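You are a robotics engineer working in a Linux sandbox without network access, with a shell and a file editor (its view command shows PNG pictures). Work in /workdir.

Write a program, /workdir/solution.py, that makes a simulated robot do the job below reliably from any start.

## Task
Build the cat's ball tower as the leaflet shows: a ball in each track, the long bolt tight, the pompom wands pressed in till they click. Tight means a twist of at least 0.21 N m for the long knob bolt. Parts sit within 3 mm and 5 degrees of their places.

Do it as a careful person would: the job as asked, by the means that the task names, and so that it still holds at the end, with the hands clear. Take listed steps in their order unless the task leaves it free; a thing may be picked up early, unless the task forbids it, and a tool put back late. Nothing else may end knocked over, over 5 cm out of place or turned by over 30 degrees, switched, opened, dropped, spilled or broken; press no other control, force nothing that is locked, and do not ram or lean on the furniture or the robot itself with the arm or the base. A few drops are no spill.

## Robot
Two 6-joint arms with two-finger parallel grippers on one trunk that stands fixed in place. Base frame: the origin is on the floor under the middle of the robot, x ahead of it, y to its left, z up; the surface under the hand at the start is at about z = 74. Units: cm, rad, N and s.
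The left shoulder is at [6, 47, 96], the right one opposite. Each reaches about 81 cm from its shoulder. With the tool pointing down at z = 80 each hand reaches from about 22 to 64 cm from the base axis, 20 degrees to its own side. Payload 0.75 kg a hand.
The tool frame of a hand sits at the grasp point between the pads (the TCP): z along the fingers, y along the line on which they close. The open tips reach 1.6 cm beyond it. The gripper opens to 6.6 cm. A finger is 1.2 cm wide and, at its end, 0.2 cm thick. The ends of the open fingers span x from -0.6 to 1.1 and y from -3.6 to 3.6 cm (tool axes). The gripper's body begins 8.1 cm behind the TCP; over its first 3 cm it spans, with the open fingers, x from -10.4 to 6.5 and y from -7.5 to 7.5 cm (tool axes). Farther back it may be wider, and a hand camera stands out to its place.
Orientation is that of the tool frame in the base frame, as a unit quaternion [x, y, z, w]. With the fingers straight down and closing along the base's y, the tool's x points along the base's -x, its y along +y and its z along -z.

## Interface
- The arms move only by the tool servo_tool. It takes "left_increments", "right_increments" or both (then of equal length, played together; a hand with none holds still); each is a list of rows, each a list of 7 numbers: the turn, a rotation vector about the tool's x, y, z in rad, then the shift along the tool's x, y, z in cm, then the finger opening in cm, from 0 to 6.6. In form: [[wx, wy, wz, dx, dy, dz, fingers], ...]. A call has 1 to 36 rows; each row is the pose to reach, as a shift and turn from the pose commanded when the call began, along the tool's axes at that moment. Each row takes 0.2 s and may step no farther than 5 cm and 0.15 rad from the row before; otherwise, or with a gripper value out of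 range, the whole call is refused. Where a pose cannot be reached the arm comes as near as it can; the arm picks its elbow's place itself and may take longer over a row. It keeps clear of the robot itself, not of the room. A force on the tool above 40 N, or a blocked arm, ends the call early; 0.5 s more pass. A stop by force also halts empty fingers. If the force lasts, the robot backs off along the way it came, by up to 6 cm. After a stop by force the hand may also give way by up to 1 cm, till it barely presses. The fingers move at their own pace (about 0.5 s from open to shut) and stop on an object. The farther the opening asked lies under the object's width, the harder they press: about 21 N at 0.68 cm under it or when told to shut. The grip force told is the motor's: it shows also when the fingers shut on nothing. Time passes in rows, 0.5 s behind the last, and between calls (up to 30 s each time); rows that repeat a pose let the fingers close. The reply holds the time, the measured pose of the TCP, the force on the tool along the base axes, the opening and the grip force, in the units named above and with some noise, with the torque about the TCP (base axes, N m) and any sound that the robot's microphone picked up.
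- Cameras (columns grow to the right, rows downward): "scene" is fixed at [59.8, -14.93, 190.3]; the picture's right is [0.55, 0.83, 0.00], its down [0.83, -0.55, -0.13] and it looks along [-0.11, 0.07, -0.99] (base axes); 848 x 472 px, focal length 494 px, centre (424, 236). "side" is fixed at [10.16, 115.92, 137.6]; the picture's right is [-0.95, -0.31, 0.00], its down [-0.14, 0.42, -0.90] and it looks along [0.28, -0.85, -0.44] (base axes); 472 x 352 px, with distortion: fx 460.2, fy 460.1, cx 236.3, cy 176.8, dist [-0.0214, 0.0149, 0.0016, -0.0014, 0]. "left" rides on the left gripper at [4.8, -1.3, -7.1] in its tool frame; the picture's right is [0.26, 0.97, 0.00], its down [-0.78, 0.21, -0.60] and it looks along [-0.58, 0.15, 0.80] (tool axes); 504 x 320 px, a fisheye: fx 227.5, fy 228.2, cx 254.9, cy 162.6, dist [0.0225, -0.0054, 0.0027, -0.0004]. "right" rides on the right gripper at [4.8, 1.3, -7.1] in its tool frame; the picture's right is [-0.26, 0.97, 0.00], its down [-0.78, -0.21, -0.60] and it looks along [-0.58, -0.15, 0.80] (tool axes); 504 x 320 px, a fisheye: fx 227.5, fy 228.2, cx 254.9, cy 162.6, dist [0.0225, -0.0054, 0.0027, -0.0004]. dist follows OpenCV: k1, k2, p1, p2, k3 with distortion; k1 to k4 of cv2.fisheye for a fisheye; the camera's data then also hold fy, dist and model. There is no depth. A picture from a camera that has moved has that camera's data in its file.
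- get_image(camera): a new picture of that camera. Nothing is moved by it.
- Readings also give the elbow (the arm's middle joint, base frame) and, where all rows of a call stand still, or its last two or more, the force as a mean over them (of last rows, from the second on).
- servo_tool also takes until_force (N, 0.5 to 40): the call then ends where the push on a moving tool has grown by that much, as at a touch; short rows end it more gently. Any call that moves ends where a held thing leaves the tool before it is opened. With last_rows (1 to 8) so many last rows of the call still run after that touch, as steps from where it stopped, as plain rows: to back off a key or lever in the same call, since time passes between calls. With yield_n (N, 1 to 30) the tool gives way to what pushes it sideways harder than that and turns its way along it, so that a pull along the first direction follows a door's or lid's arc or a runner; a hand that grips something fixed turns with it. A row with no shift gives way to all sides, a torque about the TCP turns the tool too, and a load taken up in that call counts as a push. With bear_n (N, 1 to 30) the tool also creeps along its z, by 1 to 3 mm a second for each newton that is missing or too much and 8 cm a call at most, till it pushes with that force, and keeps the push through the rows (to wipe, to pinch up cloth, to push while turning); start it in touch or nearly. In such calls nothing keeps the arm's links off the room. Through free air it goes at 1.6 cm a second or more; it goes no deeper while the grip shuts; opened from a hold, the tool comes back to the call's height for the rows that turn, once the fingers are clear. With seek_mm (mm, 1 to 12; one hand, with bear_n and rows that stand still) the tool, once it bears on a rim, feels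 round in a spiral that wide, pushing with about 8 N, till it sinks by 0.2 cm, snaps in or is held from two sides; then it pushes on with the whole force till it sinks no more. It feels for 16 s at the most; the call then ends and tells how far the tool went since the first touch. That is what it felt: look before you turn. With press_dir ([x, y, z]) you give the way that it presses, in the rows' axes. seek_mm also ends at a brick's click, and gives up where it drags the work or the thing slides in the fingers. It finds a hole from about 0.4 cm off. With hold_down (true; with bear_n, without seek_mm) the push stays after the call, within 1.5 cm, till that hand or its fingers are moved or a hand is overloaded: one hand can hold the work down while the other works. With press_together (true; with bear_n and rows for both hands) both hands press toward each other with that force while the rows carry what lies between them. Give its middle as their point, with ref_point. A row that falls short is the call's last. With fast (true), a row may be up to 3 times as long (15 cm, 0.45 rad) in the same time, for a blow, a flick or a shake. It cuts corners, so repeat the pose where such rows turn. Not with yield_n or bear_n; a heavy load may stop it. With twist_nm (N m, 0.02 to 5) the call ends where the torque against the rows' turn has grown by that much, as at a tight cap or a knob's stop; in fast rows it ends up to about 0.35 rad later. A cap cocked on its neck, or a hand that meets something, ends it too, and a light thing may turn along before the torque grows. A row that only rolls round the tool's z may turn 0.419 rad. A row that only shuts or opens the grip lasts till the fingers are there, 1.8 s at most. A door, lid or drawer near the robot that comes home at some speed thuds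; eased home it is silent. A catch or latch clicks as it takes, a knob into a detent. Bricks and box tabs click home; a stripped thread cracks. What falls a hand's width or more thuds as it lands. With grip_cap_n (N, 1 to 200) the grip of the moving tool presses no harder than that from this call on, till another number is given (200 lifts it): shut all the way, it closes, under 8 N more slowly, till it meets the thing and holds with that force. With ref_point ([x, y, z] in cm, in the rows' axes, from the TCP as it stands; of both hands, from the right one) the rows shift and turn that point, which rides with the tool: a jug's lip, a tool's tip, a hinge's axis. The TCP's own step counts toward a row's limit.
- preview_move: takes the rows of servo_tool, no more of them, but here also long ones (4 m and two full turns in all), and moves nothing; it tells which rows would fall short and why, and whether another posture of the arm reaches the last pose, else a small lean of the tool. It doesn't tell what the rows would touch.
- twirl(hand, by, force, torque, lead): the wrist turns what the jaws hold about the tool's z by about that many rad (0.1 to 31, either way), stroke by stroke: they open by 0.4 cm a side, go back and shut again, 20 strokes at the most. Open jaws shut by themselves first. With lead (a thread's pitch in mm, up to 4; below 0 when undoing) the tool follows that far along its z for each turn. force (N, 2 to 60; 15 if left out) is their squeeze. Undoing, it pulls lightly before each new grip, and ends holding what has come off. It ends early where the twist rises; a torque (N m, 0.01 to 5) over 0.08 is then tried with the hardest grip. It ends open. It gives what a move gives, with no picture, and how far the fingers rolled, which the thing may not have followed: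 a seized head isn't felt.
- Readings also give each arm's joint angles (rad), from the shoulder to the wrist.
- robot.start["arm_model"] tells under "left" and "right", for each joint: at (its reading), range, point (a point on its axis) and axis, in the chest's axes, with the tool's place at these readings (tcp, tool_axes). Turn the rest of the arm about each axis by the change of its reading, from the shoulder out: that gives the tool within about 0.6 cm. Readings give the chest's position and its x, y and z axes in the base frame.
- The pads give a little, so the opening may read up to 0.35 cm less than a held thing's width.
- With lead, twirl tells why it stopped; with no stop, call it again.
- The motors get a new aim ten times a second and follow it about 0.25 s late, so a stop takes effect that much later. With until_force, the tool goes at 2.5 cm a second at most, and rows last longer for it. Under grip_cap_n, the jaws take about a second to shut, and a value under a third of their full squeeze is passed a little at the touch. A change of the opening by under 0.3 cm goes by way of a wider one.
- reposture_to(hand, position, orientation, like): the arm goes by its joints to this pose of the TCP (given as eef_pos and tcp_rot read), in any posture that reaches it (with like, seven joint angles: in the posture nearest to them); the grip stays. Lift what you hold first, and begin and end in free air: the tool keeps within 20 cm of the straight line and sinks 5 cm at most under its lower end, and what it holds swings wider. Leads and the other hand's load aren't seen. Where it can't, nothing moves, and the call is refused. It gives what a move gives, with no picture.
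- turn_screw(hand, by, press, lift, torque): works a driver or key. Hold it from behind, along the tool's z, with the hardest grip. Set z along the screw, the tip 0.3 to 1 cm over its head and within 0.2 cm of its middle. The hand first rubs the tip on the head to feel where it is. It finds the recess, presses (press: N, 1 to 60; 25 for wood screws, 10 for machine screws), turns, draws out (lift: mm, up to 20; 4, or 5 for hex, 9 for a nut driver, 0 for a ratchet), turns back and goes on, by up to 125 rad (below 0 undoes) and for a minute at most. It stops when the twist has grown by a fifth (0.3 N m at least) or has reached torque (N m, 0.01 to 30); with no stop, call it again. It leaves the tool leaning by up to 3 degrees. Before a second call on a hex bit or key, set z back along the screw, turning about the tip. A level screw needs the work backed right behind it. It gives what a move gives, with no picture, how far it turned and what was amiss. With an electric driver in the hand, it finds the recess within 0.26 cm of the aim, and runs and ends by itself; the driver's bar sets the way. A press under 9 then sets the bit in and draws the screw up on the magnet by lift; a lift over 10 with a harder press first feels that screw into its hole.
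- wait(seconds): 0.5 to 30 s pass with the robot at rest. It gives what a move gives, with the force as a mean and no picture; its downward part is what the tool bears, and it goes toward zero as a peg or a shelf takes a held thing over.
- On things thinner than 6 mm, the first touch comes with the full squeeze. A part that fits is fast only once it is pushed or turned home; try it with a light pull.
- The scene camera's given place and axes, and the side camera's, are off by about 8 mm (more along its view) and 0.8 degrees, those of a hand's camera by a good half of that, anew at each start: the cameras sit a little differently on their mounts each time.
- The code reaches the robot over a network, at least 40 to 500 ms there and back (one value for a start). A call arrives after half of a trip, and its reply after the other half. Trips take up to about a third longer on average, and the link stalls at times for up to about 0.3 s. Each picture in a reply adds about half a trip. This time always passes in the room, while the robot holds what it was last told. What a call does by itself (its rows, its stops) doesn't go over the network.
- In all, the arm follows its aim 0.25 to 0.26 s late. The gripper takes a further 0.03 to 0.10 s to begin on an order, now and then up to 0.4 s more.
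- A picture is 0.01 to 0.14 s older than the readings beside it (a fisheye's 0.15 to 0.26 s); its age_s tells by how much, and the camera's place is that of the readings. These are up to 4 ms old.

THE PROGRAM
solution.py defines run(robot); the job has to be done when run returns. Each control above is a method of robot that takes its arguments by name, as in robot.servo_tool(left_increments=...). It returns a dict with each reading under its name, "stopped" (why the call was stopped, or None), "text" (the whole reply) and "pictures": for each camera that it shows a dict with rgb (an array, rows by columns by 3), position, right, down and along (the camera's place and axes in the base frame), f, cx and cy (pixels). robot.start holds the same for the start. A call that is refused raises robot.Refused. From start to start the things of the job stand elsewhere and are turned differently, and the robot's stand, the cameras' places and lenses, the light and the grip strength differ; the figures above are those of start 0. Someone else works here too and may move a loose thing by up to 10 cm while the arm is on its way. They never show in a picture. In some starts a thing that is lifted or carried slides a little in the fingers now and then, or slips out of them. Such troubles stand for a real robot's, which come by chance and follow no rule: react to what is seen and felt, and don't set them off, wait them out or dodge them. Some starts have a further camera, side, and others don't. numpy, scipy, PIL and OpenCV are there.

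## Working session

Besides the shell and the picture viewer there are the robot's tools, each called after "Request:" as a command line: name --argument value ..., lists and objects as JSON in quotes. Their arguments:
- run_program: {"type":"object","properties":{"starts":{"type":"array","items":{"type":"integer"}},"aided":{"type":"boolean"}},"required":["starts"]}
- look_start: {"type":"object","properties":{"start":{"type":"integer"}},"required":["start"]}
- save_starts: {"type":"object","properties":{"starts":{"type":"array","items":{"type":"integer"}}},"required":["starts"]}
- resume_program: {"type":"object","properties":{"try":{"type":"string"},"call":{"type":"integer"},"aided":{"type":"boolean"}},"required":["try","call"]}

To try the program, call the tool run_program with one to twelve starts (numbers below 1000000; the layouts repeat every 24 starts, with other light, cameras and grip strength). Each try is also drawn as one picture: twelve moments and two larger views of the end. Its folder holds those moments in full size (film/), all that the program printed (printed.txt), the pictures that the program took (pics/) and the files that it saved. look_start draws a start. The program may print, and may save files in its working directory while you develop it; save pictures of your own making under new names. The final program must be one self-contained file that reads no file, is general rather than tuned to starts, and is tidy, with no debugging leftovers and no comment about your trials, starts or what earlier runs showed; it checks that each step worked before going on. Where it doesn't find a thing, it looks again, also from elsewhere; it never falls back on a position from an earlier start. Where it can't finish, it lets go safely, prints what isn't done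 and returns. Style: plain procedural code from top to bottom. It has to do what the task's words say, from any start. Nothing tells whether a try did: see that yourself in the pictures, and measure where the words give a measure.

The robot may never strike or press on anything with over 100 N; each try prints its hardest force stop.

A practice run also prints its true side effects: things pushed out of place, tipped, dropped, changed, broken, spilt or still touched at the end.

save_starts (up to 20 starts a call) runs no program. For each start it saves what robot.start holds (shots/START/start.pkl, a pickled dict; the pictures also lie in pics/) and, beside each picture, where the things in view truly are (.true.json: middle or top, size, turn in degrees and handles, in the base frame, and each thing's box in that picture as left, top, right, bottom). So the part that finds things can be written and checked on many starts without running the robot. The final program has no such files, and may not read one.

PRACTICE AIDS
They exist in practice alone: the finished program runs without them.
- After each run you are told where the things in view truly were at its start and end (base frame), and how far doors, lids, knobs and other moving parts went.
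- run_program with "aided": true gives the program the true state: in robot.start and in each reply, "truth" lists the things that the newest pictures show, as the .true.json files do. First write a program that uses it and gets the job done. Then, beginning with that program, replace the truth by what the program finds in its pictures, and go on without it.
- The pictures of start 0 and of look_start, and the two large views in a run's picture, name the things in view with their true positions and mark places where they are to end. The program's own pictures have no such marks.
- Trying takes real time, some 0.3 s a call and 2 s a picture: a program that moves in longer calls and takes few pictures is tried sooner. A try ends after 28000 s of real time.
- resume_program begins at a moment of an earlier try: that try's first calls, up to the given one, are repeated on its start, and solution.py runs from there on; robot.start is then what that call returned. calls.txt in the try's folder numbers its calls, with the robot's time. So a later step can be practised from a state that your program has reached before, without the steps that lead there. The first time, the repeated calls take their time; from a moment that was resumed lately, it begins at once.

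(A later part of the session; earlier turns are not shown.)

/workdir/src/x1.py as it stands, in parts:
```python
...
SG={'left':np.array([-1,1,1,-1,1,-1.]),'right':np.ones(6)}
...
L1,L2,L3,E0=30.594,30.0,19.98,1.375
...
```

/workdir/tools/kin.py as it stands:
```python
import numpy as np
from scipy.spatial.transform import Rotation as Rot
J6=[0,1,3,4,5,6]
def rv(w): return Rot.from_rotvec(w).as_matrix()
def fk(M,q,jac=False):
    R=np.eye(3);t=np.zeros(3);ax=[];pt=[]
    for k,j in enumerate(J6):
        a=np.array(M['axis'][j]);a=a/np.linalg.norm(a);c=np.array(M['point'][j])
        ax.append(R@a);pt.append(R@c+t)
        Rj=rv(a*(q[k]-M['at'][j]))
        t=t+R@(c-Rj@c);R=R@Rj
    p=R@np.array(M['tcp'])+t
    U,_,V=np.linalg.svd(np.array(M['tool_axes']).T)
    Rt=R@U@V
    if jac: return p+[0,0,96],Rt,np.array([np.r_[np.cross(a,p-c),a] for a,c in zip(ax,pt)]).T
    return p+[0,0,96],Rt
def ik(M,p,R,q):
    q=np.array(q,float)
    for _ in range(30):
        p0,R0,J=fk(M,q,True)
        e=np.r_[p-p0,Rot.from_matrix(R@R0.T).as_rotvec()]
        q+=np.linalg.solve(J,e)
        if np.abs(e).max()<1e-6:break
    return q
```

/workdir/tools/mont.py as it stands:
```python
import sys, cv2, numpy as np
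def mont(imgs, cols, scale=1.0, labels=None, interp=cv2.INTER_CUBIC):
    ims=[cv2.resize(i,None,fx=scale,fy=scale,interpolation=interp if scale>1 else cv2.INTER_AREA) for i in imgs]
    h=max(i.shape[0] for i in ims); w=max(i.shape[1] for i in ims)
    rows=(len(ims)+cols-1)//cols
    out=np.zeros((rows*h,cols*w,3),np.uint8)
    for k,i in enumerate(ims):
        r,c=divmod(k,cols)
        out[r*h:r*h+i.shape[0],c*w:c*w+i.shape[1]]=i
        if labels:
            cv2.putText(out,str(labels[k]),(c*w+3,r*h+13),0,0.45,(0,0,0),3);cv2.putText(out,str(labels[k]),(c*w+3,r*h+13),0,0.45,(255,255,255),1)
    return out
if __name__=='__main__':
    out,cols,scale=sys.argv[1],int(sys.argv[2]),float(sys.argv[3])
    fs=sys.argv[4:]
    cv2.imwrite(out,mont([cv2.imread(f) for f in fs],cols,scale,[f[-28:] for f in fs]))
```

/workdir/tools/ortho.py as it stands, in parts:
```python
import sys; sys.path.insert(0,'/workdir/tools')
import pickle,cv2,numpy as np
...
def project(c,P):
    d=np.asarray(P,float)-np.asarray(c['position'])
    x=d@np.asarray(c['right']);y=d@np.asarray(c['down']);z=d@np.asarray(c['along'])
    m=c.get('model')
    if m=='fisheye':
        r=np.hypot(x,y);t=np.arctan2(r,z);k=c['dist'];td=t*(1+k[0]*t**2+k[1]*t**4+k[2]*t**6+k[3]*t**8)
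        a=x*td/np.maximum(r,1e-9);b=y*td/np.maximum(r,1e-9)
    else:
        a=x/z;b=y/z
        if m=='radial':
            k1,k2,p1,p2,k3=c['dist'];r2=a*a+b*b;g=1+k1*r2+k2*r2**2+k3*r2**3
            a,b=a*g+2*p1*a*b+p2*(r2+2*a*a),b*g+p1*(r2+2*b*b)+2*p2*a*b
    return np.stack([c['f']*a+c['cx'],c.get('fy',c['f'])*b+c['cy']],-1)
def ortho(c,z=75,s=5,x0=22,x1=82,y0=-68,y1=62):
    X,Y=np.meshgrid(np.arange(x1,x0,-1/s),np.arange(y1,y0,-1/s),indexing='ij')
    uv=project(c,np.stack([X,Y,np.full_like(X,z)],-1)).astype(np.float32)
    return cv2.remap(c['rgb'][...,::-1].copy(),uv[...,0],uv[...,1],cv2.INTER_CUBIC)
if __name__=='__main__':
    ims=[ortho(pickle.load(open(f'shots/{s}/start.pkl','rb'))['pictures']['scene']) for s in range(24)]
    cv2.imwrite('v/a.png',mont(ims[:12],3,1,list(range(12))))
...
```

```bash
cd /workdir; grep -H '^T[01]' runs/*/printed.txt; cat runs/004*/printed.txt
```

```text
runs/004_start0/printed.txt:T0 1797979799.2885025
runs/004_start0/printed.txt:T1 1797980002.7855346
runs/004_start10/printed.txt:T0 1797979799.9620433
runs/004_start10/printed.txt:T1 1797980023.4064577
runs/004_start6/printed.txt:T0 1797979800.419415
runs/004_start6/printed.txt:T1 1797980024.4387739
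T0 1797979799.2885025
[ 715.54  155.2  1403.26    0.71 1593.11  713.55] [0.716, 0.155, 0.0, 1.403, 0.002, 1.593, 0.714]
[ 885.09  183.65 1445.81   -0.43 1522.12  883.11] [0.885, 0.185, 0.0, 1.443, 0.0, 1.525, 0.883]
8 [ 8. 19.  6. -5.  5. 13.] [ 6. -1. 10.  4. 10.  6.]
16 [15. 18. 10.  5. 12. 14.] [13.  7.  8. 14. 18. 11.]
24 [21. 18. 24. 15. 14. 22.] [22. 13. 17. 22. 27. 20.]
32 [34. 19. 27. 17. 26. 39.] [29. 22. 25. 31. 32. 33.]
40 [42. 26. 36. 25. 32. 45.] [38. 30. 33. 38. 38. 40.]
48 [44. 31. 47. 39. 39. 45.] [46. 40. 35. 47. 52. 45.]
40 [44. 32. 47. 37. 40. 47.] [42. 39. 38. 45. 49. 41.]
32 [33. 31. 41. 29. 35. 35.] [35. 39. 38. 37. 40. 34.]
24 [29. 31. 30. 16. 29. 36.] [28. 39. 28. 28. 37. 28.]
16 [19. 31. 24. 11. 19. 21.] [20. 39. 17. 18. 22. 24.]
8 [12. 25. 13.  2. 12. 13.] [13. 39. 10.  7. 21. 19.]
0 [ 3. 21.  4. -5.  7.  6.] [ 4. 35.  7.  3.  7.  9.]
-8 [ -4.  10.  -3. -11.  -1.  -6.] [-6. 29. -6. -2.  7. -9.]
-16 [-11.   3.  -9. -23. -12.  -7.] [-15.  21. -13.  -6.  -0. -16.]
-24 [-18.  -5. -16. -34. -19. -13.] [-21.   9. -13. -19. -19. -19.]
-32 [-30. -14. -25. -33. -25. -24.] [-28.   5. -30. -28. -21. -25.]
-40 [-36. -24. -31. -46. -37. -33.] [-37.  -4. -33. -33. -29. -39.]
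-32 [-33. -23. -33. -44. -35. -34.] [-36.  -5. -35. -33. -28. -35.]
-24 [-25. -23. -27. -38. -30. -20.] [-28.  -4. -36. -21. -16. -30.]
-16 [-18. -24. -16. -24. -25. -18.] [-20.  -5. -20. -15. -16. -23.]
-8 [-11. -25.  -9. -14. -18.  -6.] [-14.  -6. -17.  -3.  -8. -18.]
0 [ -2. -16.  -4. -11.  -9.  -2.] [ -3.  -4. -12.   2.   4.  -5.]
8 [ 7. -8.  7. -4. -2. 12.] [ 3.  0. -2.  9. 10. -1.]
16 [14.  1. 11.  6. 11. 14.] [12.  7.  9. 20. 15. 13.]
24 [23.  8. 21. 11. 16. 27.] [19. 18. 13. 27. 31. 19.]
32 [32. 20. 27. 19. 29. 40.] [30. 22. 25. 30. 32. 30.]
{'stopped': "stopped in row 16 (right hand): the force on the tool changed by as much as was asked; the commanded pose now lies on the row's line, as far along as the tool got", 'time_s': 101.7, 'right_eef_pos': [49.27, -9.27, 78.8], 'right_tcp_rot': [-0.334, 0.925, 0.064, 0.169], 'right_contact_force': [0.2, 0.3, 1.4], 'right_wrist_torque': [0.16, -0.12, -0.01], 'right_finger_gap': 0.0, 'right_grasp_force': 16.4, 'stopped in row 16 (right hand)': "the force on the tool changed by as much as was asked; the commanded pose now lies on the row's line, as far along as the tool got"} [49.  -9.5 73.8]
0 [0. 0. 0.] [1.1, 1.0, -0.2] [0. 0. 0. 0. 0. 0.] None
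-1 [0.14 0.12 0.  ] [-1.0, -1.9, 4.8] [-0. 19. -2.  1. -4. -0.] None
-2 [0.33 0.28 0.  ] [-8.1, -7.1, 15.0] [ -0.  37.  -2.   2. -10.  -0.] None
-3 [0.56 0.51 0.  ] [-13.0, -11.5, 21.7] [ -1.  54.  -1.   1. -12.  -0.] None
-2 [0.56 0.51 0.01] [-6.4, -4.5, 12.4] [-1. 33.  1.  5.  6. -4.] None
-1 [0.47 0.43 0.01] [1.3, 0.7, 4.7] [-1. 13.  5.  2. 12. -2.] None
0 [0.22 0.17 0.01] [3.2, 2.1, 0.5] [ 0. -4.  4. -1. 10.  1.] None
1 [-0.09 -0.1   0.01] [7.0, 6.4, -5.1] [ -0. -20.   3.   3.   5.  -1.] None
2 [-0.38 -0.34  0.26] [3.3, 2.5, -6.3] [ -0. -30.  -1.   2.   0.  -1.] None
3 [-0.45 -0.42  1.19] [0.3, 0.1, -6.3] [ -0. -28.  -6.   4.   1.  -3.] None
4 [-0.48 -0.44  2.05] [-0.6, -0.9, -6.2] [ -0. -30.  -8.   2.   3.  -2.] None
5 [-0.46 -0.41  3.07] [-0.7, -0.8, -6.1] [ -0. -29.  -8.   2.   2.  -2.] None
{'stopped': None, 'time_s': 118.1, 'right_eef_pos': [51.07, -7.73, 78.43], 'right_tcp_rot': [-0.334, 0.924, 0.064, 0.173], 'right_contact_force': [-7.9, -7.5, 5.2], 'right_mean force': [-8.17, -7.32, 1.84], 'right_wrist_torque': [-0.14, 0.26, -0.02], 'right_finger_gap': 0.0, 'right_grasp_force': 15.8}
0 [ 0.01  0.01 -0.01] [-10.3, -8.5, 6.1] [-0. -1.  1.  0. -0. -0.] None 119.0
3 [-0.39 -0.41  0.34] [0.1, 0.4, -5.3] [  1. -46.   0.   1.   8.  -0.] None 120.0
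6 [-0.45 -0.47  3.11] [0.3, -0.5, -5.8] [  1. -45.  -7.   0.   9.  -0.] None 121.0
9 [-0.32 -0.37  6.12] [0.0, -1.1, -5.6] [  1. -46.  -6.   1.   8.  -2.] None 122.0
{'stopped': None, 'time_s': 122.8, 'right_eef_pos': [50.35, -8.38, 84.53], 'right_tcp_rot': [-0.335, 0.929, 0.055, 0.147], 'right_contact_force': [12.8, 11.2, -2.1], 'right_wrist_torque': [-0.19, 0.13, 0.03], 'right_finger_gap': 0.0, 'right_grasp_force': 16.7} [50.75 -8.1  87.55]
0 [-0.42 -0.3  -3.01] [12.9, 10.7, -1.9] [ -0. -54.   6.  -2.  -8.  -1.] None
3 [-0.55 -0.45 -0.46] [-1.0, 0.6, -5.4] [  0. -50. -15.  -3.   2.  -1.] None
6 [-0.4  -0.35  2.48] [1.6, -0.5, -5.7] [  1. -50. -16.  -3.   4.  -1.] None
T1 1797980002.7855346
T0 1797979799.9620433
[ 996.59  723.23  818.59   -0.9  1615.87  994.55] [0.997, 0.724, 0.0, 0.817, 0.0, 1.616, 0.995]
[ 460.68 -176.42 1929.18   -0.94 1395.99  458.85] [0.461, -0.176, 0.0, 1.929, 0.0, 1.398, 0.457]
8 [ 1. 10.  1. -7. -0. 10.] [  6.   9. -11.   1.  19.   7.]
16 [15. 10. 13. -5.  7. 22.] [17. 11.  5.  6. 21. 17.]
24 [20. 10. 16.  6. 18. 30.] [25. 19. 15. 10. 27. 25.]
32 [29. 20. 25. 13. 22. 34.] [32. 24. 27. 23. 32. 35.]
40 [37. 26. 34. 21. 32. 48.] [39. 36. 34. 35. 39. 36.]
48 [46. 30. 45. 27. 38. 53.] [46. 41. 44. 39. 45. 44.]
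40 [44. 32. 45. 22. 40. 56.] [42. 43. 46. 39. 44. 38.]
32 [42. 32. 41. 16. 36. 50.] [37. 44. 39. 27. 36. 34.]
24 [33. 31. 35. 11. 28. 45.] [28. 44. 31. 24. 28. 27.]
16 [27. 27. 29. -4. 14. 36.] [21. 43. 27. 10. 15. 26.]
8 [17. 22. 20. -6.  6. 27.] [12. 42. 13.  4. 14. 12.]
0 [ 11.  11.  13. -19.  -1.  21.] [ 2. 40.  2.  3.  9. -2.]
-8 [  1.   1.   8. -21.  -9.   4.] [ -1.  28.   4. -13.  -3.  -2.]
-16 [ -6.  -4.  -7. -32. -12.   2.] [-11.  22.  -8. -18.  -6.  -9.]
-24 [-15. -16. -13. -41. -19.  -9.] [-19.  19. -29. -29.  -8. -14.]
-32 [-21. -23. -21. -49. -26. -11.] [-28.  12. -38. -35. -17. -23.]
-40 [-28. -28. -33. -55. -31. -23.] [-38.  -1. -37. -44. -26. -32.]
-32 [-28. -28. -34. -50. -33. -18.] [-36.  -2. -35. -35. -29. -32.]
-24 [-17. -29. -23. -45. -34.  -7.] [-25.  -3. -27. -35. -21. -20.]
-16 [-14. -29. -18. -31. -27.  -8.] [-18.  -1. -21. -23. -15. -17.]
-8 [ -2. -23.  -8. -31. -20.   4.] [-12.  -4.  -9. -11. -11. -15.]
0 [  1. -14.  -4. -16. -10.   7.] [ -3.  -3. -10.  -6.   5.  -5.]
8 [ 12.  -7.   8. -11.  -4.  22.] [ 7. -1.  0. -1. 12.  4.]
16 [21. -2. 15. -4.  7. 26.] [13. 15.  6.  9. 27. 14.]
24 [29.  9. 20.  4. 18. 38.] [21. 24.  8. 11. 36. 23.]
32 [35. 17. 31. 11. 21. 41.] [32. 33. 20. 26. 35. 28.]
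{'stopped': "stopped in row 16 (right hand): the force on the tool changed by as much as was asked; the commanded pose now lies on the row's line, as far along as the tool got", 'time_s': 119.1, 'right_eef_pos': [44.3, -29.32, 78.57], 'right_tcp_rot': [-0.337, 0.924, 0.062, 0.169], 'right_contact_force': [-2.0, -0.3, 0.3], 'right_wrist_torque': [-0.01, -0.22, 0.0], 'right_finger_gap': 0.0, 'right_grasp_force': 21.6, 'stopped in row 16 (right hand)': "the force on the tool changed by as much as was asked; the commanded pose now lies on the row's line, as far along as the tool got"} [ 44.  -29.5  73.8]
0 [-0.02  0.    0.01] [-1.2, 0.2, -0.6] [-0.  0.  1.  3. -3. -3.] None
-1 [ 0.21  0.07 -0.02] [-6.6, -3.2, 16.0] [  0.  25.   0.  17. -12. -18.] None
-2 [0.51 0.24 0.01] [-4.1, -1.1, 8.8] [  3.  49.   3.  12. -27. -15.] stopped in row 2 (right hand): the force on the tool passed its limit at 40 N (the readings are from after the stop); the commanded pose is now the measured one
-3 [ 0.72  0.31 -0.04] [-8.3, -5.8, 15.4] [  2.  75.  -0.  40. -33. -44.] None
-2 [ 0.69  0.3  -0.02] [0.8, 1.7, 0.2] [ -0.  47.   3.  17. -13. -18.] None
-1 [ 0.23  0.11 -0.01] [3.8, 1.7, -6.0] [ -0.  24.   5.  25. -19. -24.] None
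0 [0.21 0.12 1.01] [7.4, 3.6, -7.8] [  0.  24.   4.  13. -18. -12.] None
1 [0.03 0.05 2.01] [3.0, 1.1, -7.1] [ -1.  26.   4.  24. -27. -24.] None
2 [-0.07 -0.03  2.96] [2.1, -0.1, -5.8] [  0.  27.  -1.  18. -23. -20.] None
3 [-0.17 -0.06  3.79] [-0.5, 0.0, -7.7] [ -0.  25.  -5.  12. -17. -13.] None
4 [-0.19 -0.04  4.74] [-0.3, 0.7, -7.3] [  0.  22.  -1.   7. -23.  -7.] None
5 [-0.28 -0.07  5.77] [0.8, 0.9, -6.7] [  0.  25.  -4.   6. -23.  -6.] None
{'stopped': None, 'time_s': 137.9, 'right_eef_pos': [46.41, -27.77, 79.67], 'right_tcp_rot': [-0.336, 0.922, 0.063, 0.183], 'right_contact_force': [-7.2, -3.3, 3.8], 'right_mean force': [-6.3, -3.03, 2.28], 'right_wrist_torque': [-0.09, 0.21, 0.05], 'right_finger_gap': 0.0, 'right_grasp_force': 0.0, 'stops so far': '1, the hardest at 40 N'}
0 [0.04 0.03 0.  ] [-6.5, -2.7, 3.5] [-0. -1.  2.  1. -1. -1.] None 139.1
3 [-0.41 -0.08  1.3 ] [0.4, -0.5, -6.8] [ -2. -39.  -2.  -5.  13.   5.] None 140.2
6 [-0.46 -0.05  4.38] [-0.4, 0.5, -6.7] [ -3. -34.  -6.  -2.   9.   6.] None 141.4
9 [-0.45 -0.07  7.51] [1.3, -0.4, -7.4] [ -3. -27. -11.  -0.  10.   1.] None 142.6
{'stopped': None, 'time_s': 143.6, 'right_eef_pos': [45.48, -28.08, 88.16], 'right_tcp_rot': [-0.339, 0.925, 0.06, 0.161], 'right_contact_force': [1.4, 0.2, -5.9], 'right_wrist_torque': [0.08, -0.17, 0.01], 'right_finger_gap': 0.0, 'right_grasp_force': 0.0, 'stops so far': '1, the hardest at 40 N'} [ 45.96 -27.84  90.18]
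0 [-0.49 -0.24 -1.98] [3.8, 1.0, -6.3] [ -1. -38. -10.   4.   3.   3.] None
3 [-0.56 -0.27  0.94] [1.1, 0.0, -7.3] [ -2. -34. -17.   7.   5.   1.] None
6 [-0.41 -0.17  4.02] [1.6, 0.8, -6.3] [ -1. -34. -14.   4.   1.   3.] None
T1 1797980023.4064577
T0 1797979800.419415
[ 922.04  370.29 1196.26   -1.26 1586.63  922.02] [0.922, 0.374, 0.0, 1.192, 0.0, 1.59, 0.92]
[ 683.79   26.53 1564.68   -1.15 1561.64  683.81] [0.682, 0.026, 0.0, 1.566, 0.0, 1.562, 0.682]
8 [11. 16.  6. -4.  4. 20.] [ 7. -4. 15.  8.  6.  6.]
16 [22. 17. 14.  1.  8. 30.] [11.  6. 14. 19. 12. 11.]
24 [27. 16. 23.  9. 17. 36.] [22. 14. 20. 22. 23. 22.]
32 [36. 20. 27. 15. 27. 42.] [30. 20. 30. 31. 29. 25.]
40 [42. 24. 37. 25. 34. 49.] [38. 29. 37. 37. 38. 40.]
48 [47. 33. 46. 38. 40. 56.] [44. 39. 45. 47. 46. 42.]
40 [50. 34. 47. 26. 39. 57.] [39. 40. 45. 48. 45. 37.]
32 [37. 36. 40. 24. 36. 47.] [34. 41. 30. 32. 44. 39.]
24 [31. 36. 31. 15. 29. 39.] [27. 42. 27. 22. 33. 32.]
16 [24. 31. 24.  6. 23. 28.] [18. 41. 15. 17. 28. 16.]
8 [17. 24. 16. -3. 15. 26.] [ 9. 40. 13. 15. 16.  9.]
0 [ 11.  15.   9. -14.   4.  17.] [ 1. 35.  7.  2.  6.  4.]
-8 [  0.   6.   3. -17.  -6.   9.] [-5. 25.  2. -4. -2. -2.]
-16 [ -8.   0.  -6. -24. -11.  -6.] [-14.  16.  -3. -15. -14. -14.]
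-24 [-17. -12. -13. -32. -23. -10.] [-19.  11. -13. -23. -22. -18.]
-32 [-22. -16. -23. -47. -28. -15.] [-30.   4. -25. -28. -28. -30.]
-40 [-33. -27. -28. -50. -39. -24.] [-36.  -4. -37. -39. -30. -33.]
-32 [-28. -27. -31. -50. -31. -20.] [-33.  -7. -34. -35. -34. -32.]
-24 [-19. -27. -28. -41. -26. -16.] [-25.  -7. -32. -29. -26. -24.]
-16 [-13. -28. -20. -33. -21.  -5.] [-19.  -7. -25. -16. -20. -18.]
-8 [ -7. -24. -13. -20. -12.  -3.] [ -7.  -6. -17. -13.  -8.  -6.]
0 [ -3. -19.  -2. -12.  -6.   3.] [-3. -5. -5.  3. -2. -8.]
8 [ 8. -6.  3. -4.  3. 11.] [6. 0. 1. 5. 6. 2.]
16 [13.  2. 12.  6. 11. 17.] [11. 10.  6. 20. 18.  6.]
24 [27. 13. 16.  5. 23. 31.] [23. 15. 22. 20. 19. 26.]
32 [32. 20. 22. 19. 32. 40.] [30. 25. 25. 31. 33. 33.]
{'stopped': "stopped in row 16 (right hand): the force on the tool changed by as much as was asked; the commanded pose now lies on the row's line, as far along as the tool got", 'time_s': 115.2, 'right_eef_pos': [48.94, -23.78, 78.71], 'right_tcp_rot': [-0.337, 0.924, 0.062, 0.169], 'right_contact_force': [-0.1, -0.6, 3.4], 'right_wrist_torque': [0.04, -0.03, -0.07], 'right_finger_gap': 0.0, 'right_grasp_force': 25.6, 'stopped in row 16 (right hand)': "the force on the tool changed by as much as was asked; the commanded pose now lies on the row's line, as far along as the tool got"} [ 48.6 -24.   73.8]
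0 [-0.01  0.    0.  ] [1.0, 0.2, 0.6] [-0.  0. -0. -0.  0. -0.] None
-1 [ 0.17  0.11 -0.01] [-6.9, -3.4, 10.3] [ -1.  21.   3.  10. -15. -10.] None
-2 [ 0.46  0.22 -0.01] [-13.9, -6.9, 23.7] [  1.  42.   3.   7. -20.  -9.] None
-3 [ 0.7   0.52 -0.01] [-14.6, -5.4, 17.6] [ -1.  63.   2.  -0. -22.   6.] stopped in row 2 (right hand): the force on the tool passed its limit at 40 N (the readings are from after the stop); the commanded pose is now the measured one
-2 [0.37 0.24 0.06] [7.7, 4.6, -6.1] [  2.  44.   1. -10. -23.   9.] None
-1 [0.33 0.22 1.04] [9.6, 4.3, -6.3] [  2.  44.   1. -10. -22.   9.] None
0 [0.18 0.14 1.88] [4.5, 2.7, -6.4] [  3.  42.  -1. -12. -23.  15.] None
1 [0.1  0.06 2.84] [4.5, 2.5, -5.7] [  4.  43.  -5. -14. -21.  17.] None
2 [ 0.   -0.03  3.77] [2.1, 1.9, -7.2] [  4.  43.  -6.  -8. -23.   7.] None
3 [-0.12 -0.07  4.71] [-0.7, -0.2, -6.0] [  5.  42.  -7. -14. -26.  15.] None
4 [-0.08 -0.03  5.65] [-1.6, -1.1, -6.1] [  3.  38.  -1.  -8. -30.   8.] None
5 [-0.08 -0.07  6.68] [-1.0, -1.1, -6.0] [  4.  39.  -1.  -8. -27.   7.] None
{'stopped': None, 'time_s': 133.6, 'right_eef_pos': [51.24, -22.12, 80.94], 'right_tcp_rot': [-0.335, 0.921, 0.065, 0.188], 'right_contact_force': [-8.5, -4.4, 3.0], 'right_mean force': [-7.12, -4.01, 1.25], 'right_wrist_torque': [-0.13, 0.21, 0.03], 'right_finger_gap': 0.0, 'right_grasp_force': 0.0, 'stops so far': '1, the hardest at 40 N'}
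0 [ 0.03  0.02 -0.01] [-7.5, -3.9, 2.5] [-0. -1.  2.  0. -1. -0.] None 134.7
3 [-0.35 -0.14  1.21] [-0.1, -1.1, -6.0] [  0. -36.   2.  -6.   2.   9.] None 135.8
6 [-0.33 -0.12  4.26] [-1.1, -0.6, -6.9] [  0. -32.  -3.  -6.   4.  13.] None 136.9
9 [-0.23 -0.07  7.04] [-0.5, -0.1, -7.1] [  0. -36.  -5.  -6.  10.  13.] None 138.0
{'stopped': None, 'time_s': 138.9, 'right_eef_pos': [50.66, -22.46, 88.58], 'right_tcp_rot': [-0.335, 0.925, 0.062, 0.165], 'right_contact_force': [4.3, 0.3, -4.4], 'right_wrist_torque': [0.11, -0.17, -0.03], 'right_finger_gap': 0.0, 'right_grasp_force': 0.0, 'stops so far': '1, the hardest at 40 N'} [ 51.01 -22.19  90.98]
0 [-0.38 -0.28 -2.37] [3.2, 1.4, -4.7] [  2. -42.  -6.  -1.  -2.   3.] None
3 [-0.39 -0.26  0.36] [-0.6, -1.1, -5.3] [  2. -43. -13.  -2.   2.   7.] None
6 [-0.25 -0.16  3.31] [0.1, 0.4, -4.7] [  1. -44. -13.  -1.   3.   3.] None
T1 1797980024.4387739
```

```bash
cd /workdir
python3 - <<'E'
import sys; sys.path.insert(0,'tools')
from mont import *
import glob,pickle
def g(i): return (255*(np.clip(i/130,0,1))**.7).astype(np.uint8)
def med(run,h):
    return np.median([cv2.imread(f) for f in glob.glob(f'runs/{run}/pics/*{h}.png')],0)
ims=[g(med('004_start0','right')),g(cv2.imread('runs/003_start0/pics/034_right.png')),g(med('004_start6','right')),g(med('004_start10','right'))]
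o=mont([i[50:] for i in ims],2,2)
cv2.imwrite('v/a.png',o)
E
```

```text
(no output)
```

View /workdir/v/a.png

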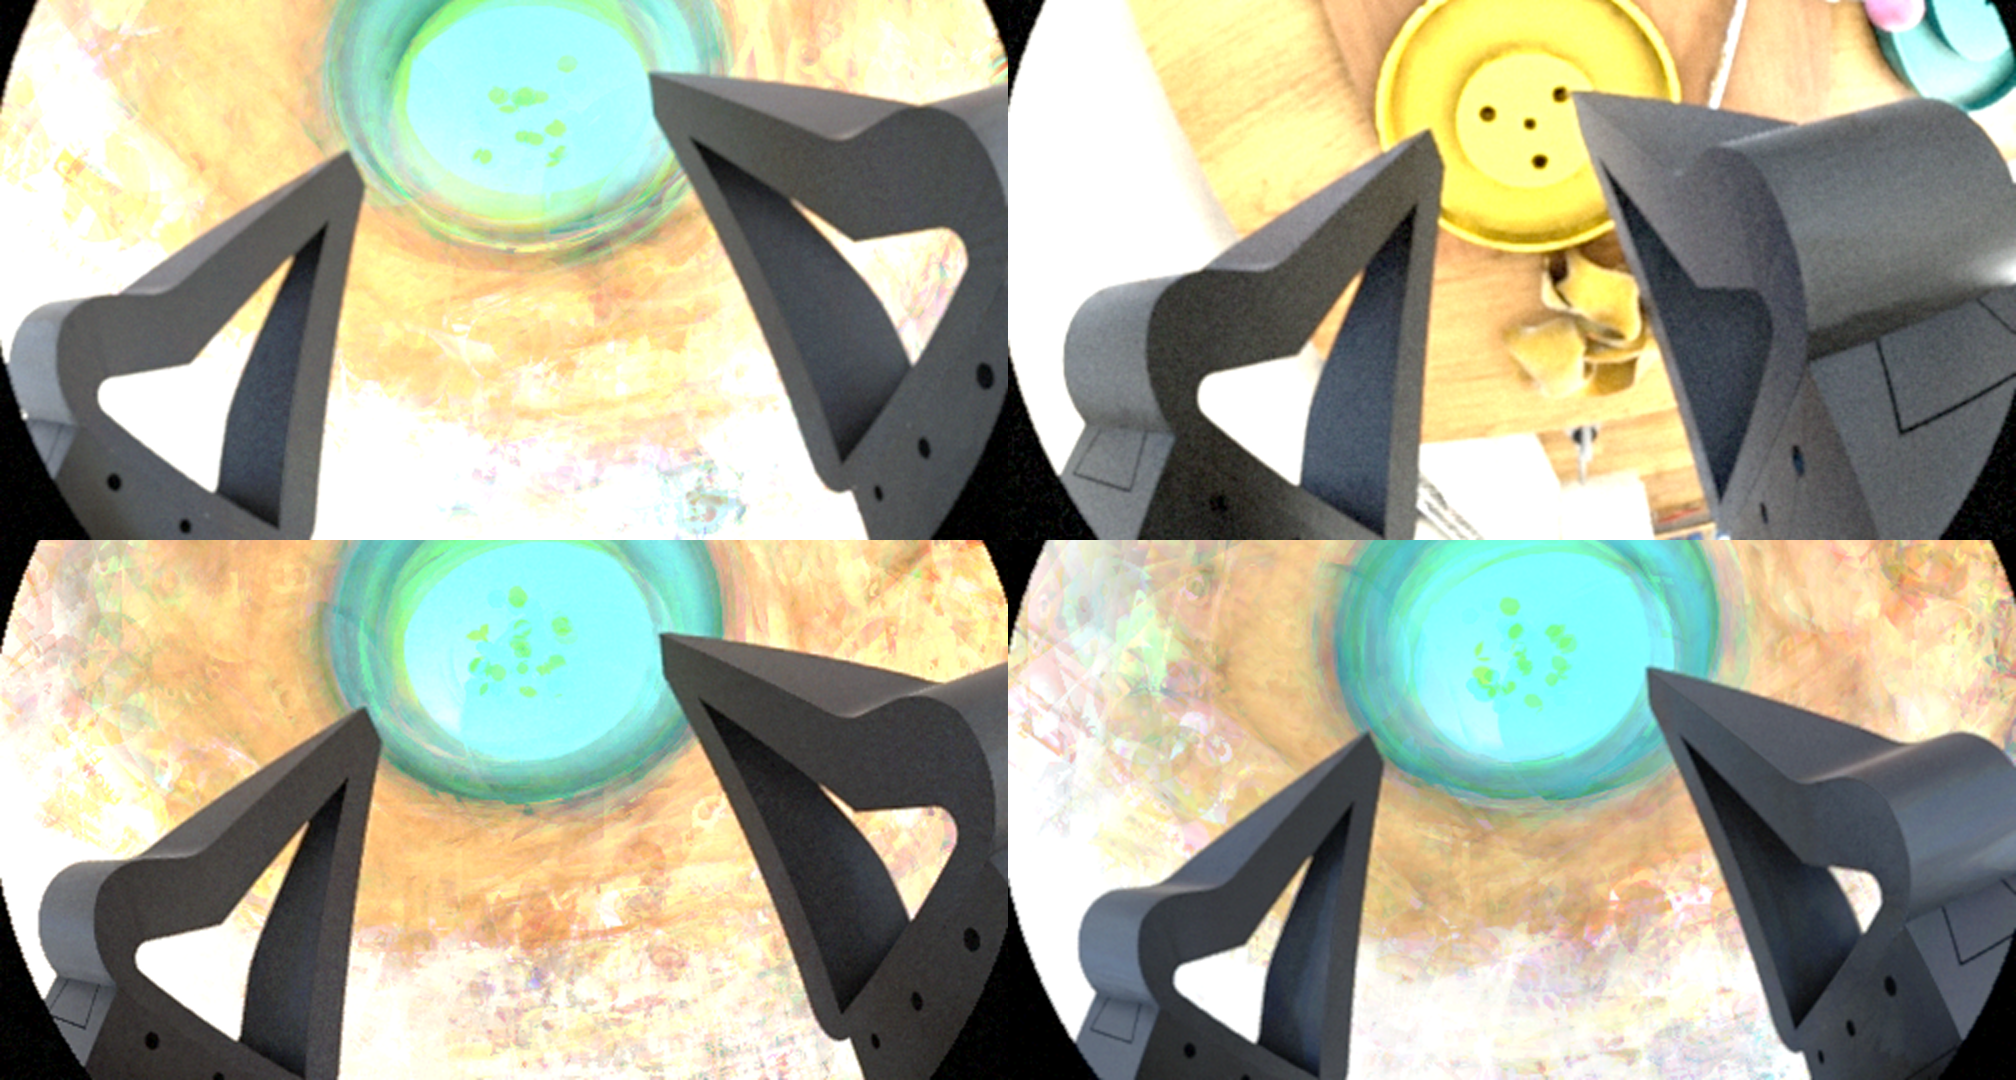

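```bash
cd /workdir; cat > tools/g2.py <<'E'
import sys; sys.path.insert(0,'/workdir/tools')
import pickle,cv2,numpy as np,glob
from ortho import project
from mont import mont
from kin import *
from scipy.optimize import least_squares
np.set_printoptions(precision=3,suppress=True,linewidth=200)
for h in('left','right'):
    A=[]
    for s in range(24):
        S=pickle.load(open(f'shots/{s}/start.pkl','rb'));c=S['pictures'][h];M=S['arm_model'][h];R=np.array(M['tool_axes']).T
        A.append([R.T@(c['position']-M['tcp']-[0,0,96]),R.T@c['right'],R.T@c['down'],R.T@c['along']])
    print(h,np.mean(A,0).round(4).tolist(),np.std(A,0)[0])
A=np.mean(A,0)
def cam(x):
    d=dict(c);R=rv(x[3:6]);d['position']=A[0]+x[:3]
    for i,k in enumerate(('right','down','along')):d[k]=R@A[i+1]
    return d
obs=[(0,6.59,0,0,dict(A=((349,151),(651,72)),B=((364,186),(654,113)),C=((328,221),(692,137)),D=((191,362),(857,241)),E=((279,528),(840,462)),F=((114,482),(985,376)),G=((185,526),(924,448)))),
(0,3.0,1008,0,dict(A=((1427,129),(1573,92)),B=((1443,168),None),C=((1417,200),(1603,160)),D=((1298,354),(1695,286)),F=((1219,503),None),G=(None,(1797,458)))),
(1,6.59,0,540,dict(A=((364,706),(661,632)),B=((381,742),(665,675)),C=((348,777),(701,696)),D=((222,923),(856,810)),E=(None,(841,1012)),F=((152,1040),(972,939)),G=(None,(917,1001)))),
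(2,6.59,1008,540,dict(A=((1369,731),(1648,667)),B=((1383,763),(1650,705)),C=((1354,800),(1683,736)),D=((1246,944),(1803,861)),E=(None,(1795,1029)),F=((1189,1050),(1890,986)),G=(None,(1851,1028))))]
N='ABCDEFG'
def res(x):
    P=x[18:].reshape(-1,3);o=[x[:18]/np.tile([.3,.3,.3,.005,.005,.005],3)*.5]
    for ci,g,ox,oy,d in obs:
        for k,lr in d.items():
            for sg,uv in zip((-1,1),lr):
                if uv is None: continue
                p=P[N.index(k)]
                o.append(project(cam(x[6*ci:6*ci+6]),[p[0],sg*(g/2+p[1]),p[2]])-[(uv[0]-ox+.5)/2-.5,(uv[1]-oy+.5)/2-.5+50])
    return np.concatenate(o)
x=least_squares(res,np.r_[np.zeros(18),[.6,0,1.6,-.6,0,1.6,0,0,0,2,0,-3,-1,0,-6,3,0,-6,1,0,-6]]).x
print(x[:18].reshape(3,6));print(x[18:].reshape(-1,3));print(np.abs(res(x)[18:]).max(),res(x)[18:].std())
im=np.median([cv2.imread(f) for f in glob.glob('runs/004_start10/pics/*right.png')],0)
im=(255*(np.clip(im/130,0,1))**.7).astype(np.uint8)
ims=[]
for sg in(-1,1):
    Z,X=np.meshgrid(np.arange(3,-8,-1/60),np.arange(-4,6,1/60),indexing='ij')
    uv=project(cam(x[12:18]),np.stack([X,0*X+sg*3.3,Z],-1)).astype(np.float32)
    o=cv2.remap(im,uv[...,0],uv[...,1],cv2.INTER_CUBIC);o[::60]=(0,0,255);o[:,::60]=(0,0,255);ims.append(o)
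cv2.imwrite('v/a.png',mont(ims,2))
E
python3 tools/g2.py
```

```text
left [[4.815, -1.2622, -7.0248], [0.256, 0.9667, 0.0002], [-0.7756, 0.2056, -0.5968], [-0.577, 0.1526, 0.8024]] [0.043 0.022 0.041]
right [[4.8282, 1.289, -7.0757], [-0.2559, 0.9667, 0.0001], [-0.7756, -0.2052, -0.597], [-0.5771, -0.1529, 0.8022]] [0.035 0.038 0.012]
[[-0.618 -0.141  0.042 -0.014  0.004 -0.011]
 [-0.174 -0.106  0.06   0.004  0.006  0.008]
 [ 0.791  0.323 -0.102  0.002 -0.011 -0.009]]
[[ 0.839  0.109  1.941]
 [-0.068  0.05   1.779]
 [ 0.158  0.306  0.154]
 [ 1.08   0.652 -4.142]
 [-1.894  0.884 -5.296]
 [ 1.071  1.038 -5.99 ]
 [-0.541  1.328 -5.788]]
15.408449481896582 2.191427680746485
```

View /workdir/v/a.png

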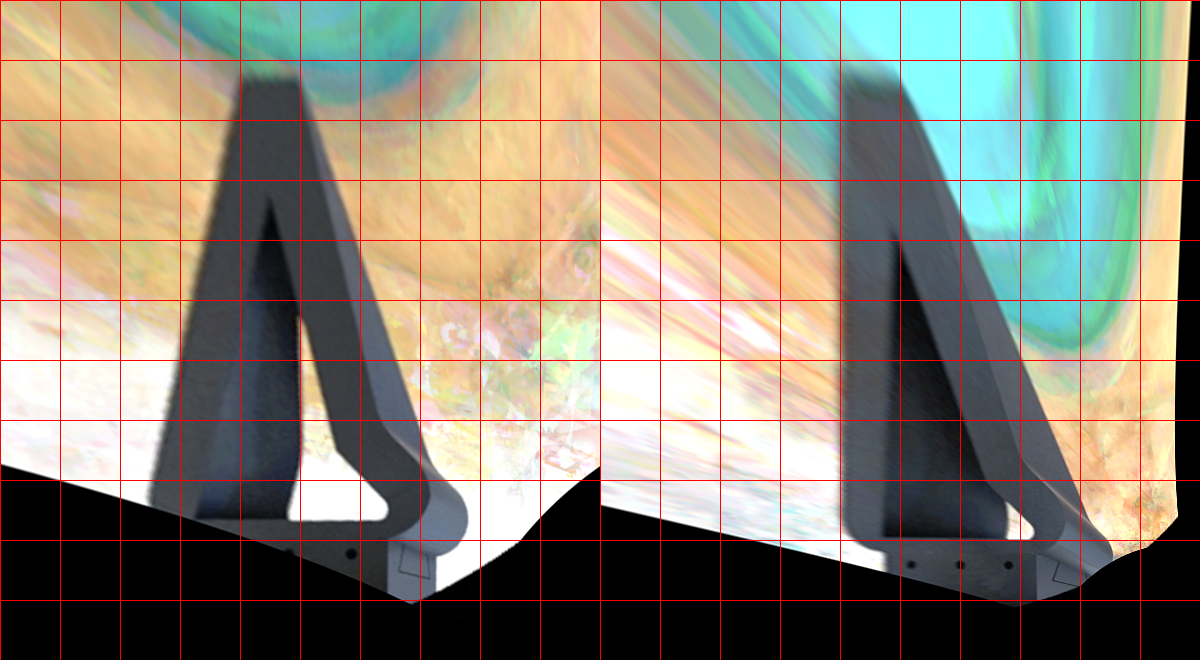

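```bash
cd /workdir; sed -i "s/-6,1,0,-6\]\]).x/-6,1,0,-6]],loss='cauchy').x/" tools/g2.py; python3 tools/g2.py | tail -11
cat > tools/g3.py <<'E'
import sys; sys.path.insert(0,'/workdir/tools')
import pickle,cv2,numpy as np,glob
from ortho import project
from mont import mont
from kin import *
from scipy.optimize import least_squares
np.set_printoptions(precision=3,suppress=True,linewidth=200)
C=[]
for s in range(24):
    S=pickle.load(open(f'shots/{s}/start.pkl','rb'))
    for h,m in(('left',-1),('right',1)):
        c=dict(S['pictures'][h]);c.update(position=np.array([4.83,1.29*m,-7.07]),right=np.array([-.2559*m,.9667,0]),down=np.array([-.7756,-.2053*m,-.5969]),along=np.array([-.577,-.1528*m,.8023]),gap=S[h+'_finger_gap'])
        c['v']=np.log(cv2.GaussianBlur(c['rgb'].max(2).astype(np.float32),(0,0),.7)+40);C.append(c)
def pts(m,g):
    # tip -x, tip +x inner, tip +x outer, lower base, upper base
    B=np.array([m[0],m[1],m[2]]);A=np.array([m[3],m[1],m[2]]);Ao=A+[0,m[4],0];Lb=np.array([m[5],m[6],-3.5]);U=np.array([m[7],m[8],-2.5])
    P=[];Q=[];SG=[]
    for sg in(-1,1):
        for a,b,n in((Lb,B,16),(B,A,6),(Ao,U,12)):
            t=np.linspace(.12,.88,n)[:,None] if n==6 else np.linspace(.04,.96,n)[:,None]
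            p=a+(b-a)*t;q=p+(b-a)*1e-3
            P.append((p+[0,g/2,0])*[1,sg,1]);Q.append((q+[0,g/2,0])*[1,sg,1]);SG+=[sg]*n
    return np.vstack(P),np.vstack(Q),np.array(SG)
def un(c,m,x):
    P,Q,sg=pts(m,c['gap']);u=project(c,P-x[...,None,:]);t=project(c,Q-x[...,None,:])-u
    n=np.stack([t[...,1],-t[...,0]],-1)*sg[:,None];return u,n/np.linalg.norm(n,axis=-1,keepdims=True)
def samp(v,g): g=g.astype(np.float32);return cv2.remap(v,g[...,0],g[...,1],cv2.INTER_LINEAR)
m=np.array([-.15,.05,1.7,.8,.15,-1.9,.7,2.0,1.6])
G=np.stack(np.meshgrid(*[np.arange(-1.2,1.21,.12)]*3),-1).reshape(-1,3)
X=[]
for c in C:
    u,n=un(c,m,G);sc=np.clip(samp(c['v'],u+4*n)-samp(c['v'],u-4*n),-.5,.5).mean(1);X.append(G[sc.argmax()])
X=np.array(X)
for rng in(8,5,3,2):
    O=[]
    for c,x in zip(C,X):
        u,n=un(c,m,x);s=np.arange(-rng,rng+.01,.1);v=np.exp(samp(c['v'],u[:,None]+n[:,None]*(s[:,None]+.7)))-np.exp(samp(c['v'],u[:,None]+n[:,None]*(s[:,None]-.7)))
        O.append((u+n*s[v.argmax(1)][:,None],n))
    def res(z):
        X=z[9:].reshape(-1,3);P=pts(z[:9],6.59)[0]
        return np.concatenate([((project(c,P-x)-o[0])*o[1]).sum(1) for c,x,o in zip(C,X,O)]+[X.mean(0)*5]*20+[[(z[1]-.02)*20]])
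    z=least_squares(res,np.r_[m,X.ravel()],loss='cauchy',max_nfev=12).x;m=z[:9];X=z[9:].reshape(-1,3)
    print(m,np.median(np.abs(res(z))))
print(X[::2].mean(0),X[1::2].mean(0),X.std(0),np.abs(X).max(0));r=res(z)[:48*68].reshape(48,68);print(np.median(np.abs(r),1).round(2));print(np.median(r[::2],0).round(1));print(np.median(r[1::2],0).round(1));print(X[[0,1,12,13,20,21]])
E
time python3 tools/g3.py
```

```text
[[-0.444 -0.049  0.074 -0.005  0.001  0.003]
 [ 0.013 -0.194  0.042 -0.002  0.004  0.007]
 [ 0.923  0.218 -0.119 -0.005 -0.011 -0.008]]
[[ 1.077  0.043  1.746]
 [ 0.232 -0.047  1.502]
 [ 0.42   0.246  0.01 ]
 [ 1.306  0.593 -4.188]
 [-1.377  0.666 -5.405]
 [ 1.462  0.79  -6.059]
 [ 0.272  0.778 -6.061]]
27.754348760281346 3.3755349252767335
[-0.053  0.069  1.58   0.958  0.212 -1.887  0.576  1.805  2.019] 0.28059855500686526
[-0.077  0.028  1.547  0.916  0.197 -1.885  0.525  1.737  1.959] 0.271640077821563
[-0.241  0.019  1.856  0.75   0.195 -2.153  0.544  1.635  2.079] 0.26019448547015067
[-0.246  0.021  1.864  0.752  0.184 -2.159  0.546  1.64   2.055] 0.26387720622823474
[ 0.037  0.031 -0.191] [-0.037 -0.051  0.192] [0.391 0.292 0.463] [0.956 0.728 0.875]
[0.18 0.39 0.25 0.18 0.25 0.19 0.49 0.26 0.46 0.44 0.22 0.47 0.29 0.4  0.29 0.6  0.17 0.15 0.19 0.24 0.14 0.31 0.23 0.21 0.21 0.28 0.28 0.22 0.26 0.25 0.25 0.24 0.62 0.5  0.17 0.4  0.35 0.26 0.38
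 0.52 0.4  0.44 0.23 0.22 0.18 0.18 0.49 0.16]
[-0.2 -0.2 -0.  -0.  -0.1 -0.1 -0.1 -0.1  0.1  0.1 -0.   0.   0.   0.2  0.   0.1 -0.1  0.1  0.2  0.1  0.2  0.3 -0.1 -0.1 -0.  -0.  -0.1 -0.1 -0.1 -0.1  0.1 -0.   0.2  0.2  0.2  0.2  0.1  0.1  0.1
  0.1  0.1 -0.  -0.1  0.   0.1  0.  -0.  -0.  -0.1 -0.  -0.  -0.  -0.  -0.  -0.  -0.   0.2  0.   0.1  0.   0.2  0.1 -0.   0.  -0.4  0.  -0.1 -0. ]
[-0.2 -0.1 -0.1 -0.1 -0.1 -0.  -0.1  0.2 -0.1  0.1  0.1  0.1  0.1  0.   0.1  0.1  0.1 -0.   0.  -0.   0.1 -0.   0.2  0.1 -0.1  0.1  0.1  0.1  0.  -0.1  0.   0.1 -0.1  0.   0.2  0.1  0.1  0.2  0.1
 -0.1  0.1  0.1  0.  -0.  -0.1 -0.1 -0.2 -0.1 -0.2 -0.  -0.3 -0.1  0.1  0.1  0.1  0.  -0.  -0.2 -0.1 -0.1 -0.2 -0.   0.  -0.   0.  -0.  -0.2 -0. ]
[[-0.131  0.67   0.529]
 [-0.768 -0.002  0.156]
 [ 0.453 -0.414 -0.583]
 [-0.258 -0.191  0.108]
 [-0.099 -0.055 -0.541]
 [ 0.524  0.37  -0.094]]
real	0m17.459s
user	0m22.221s
sys	0m0.333s
```

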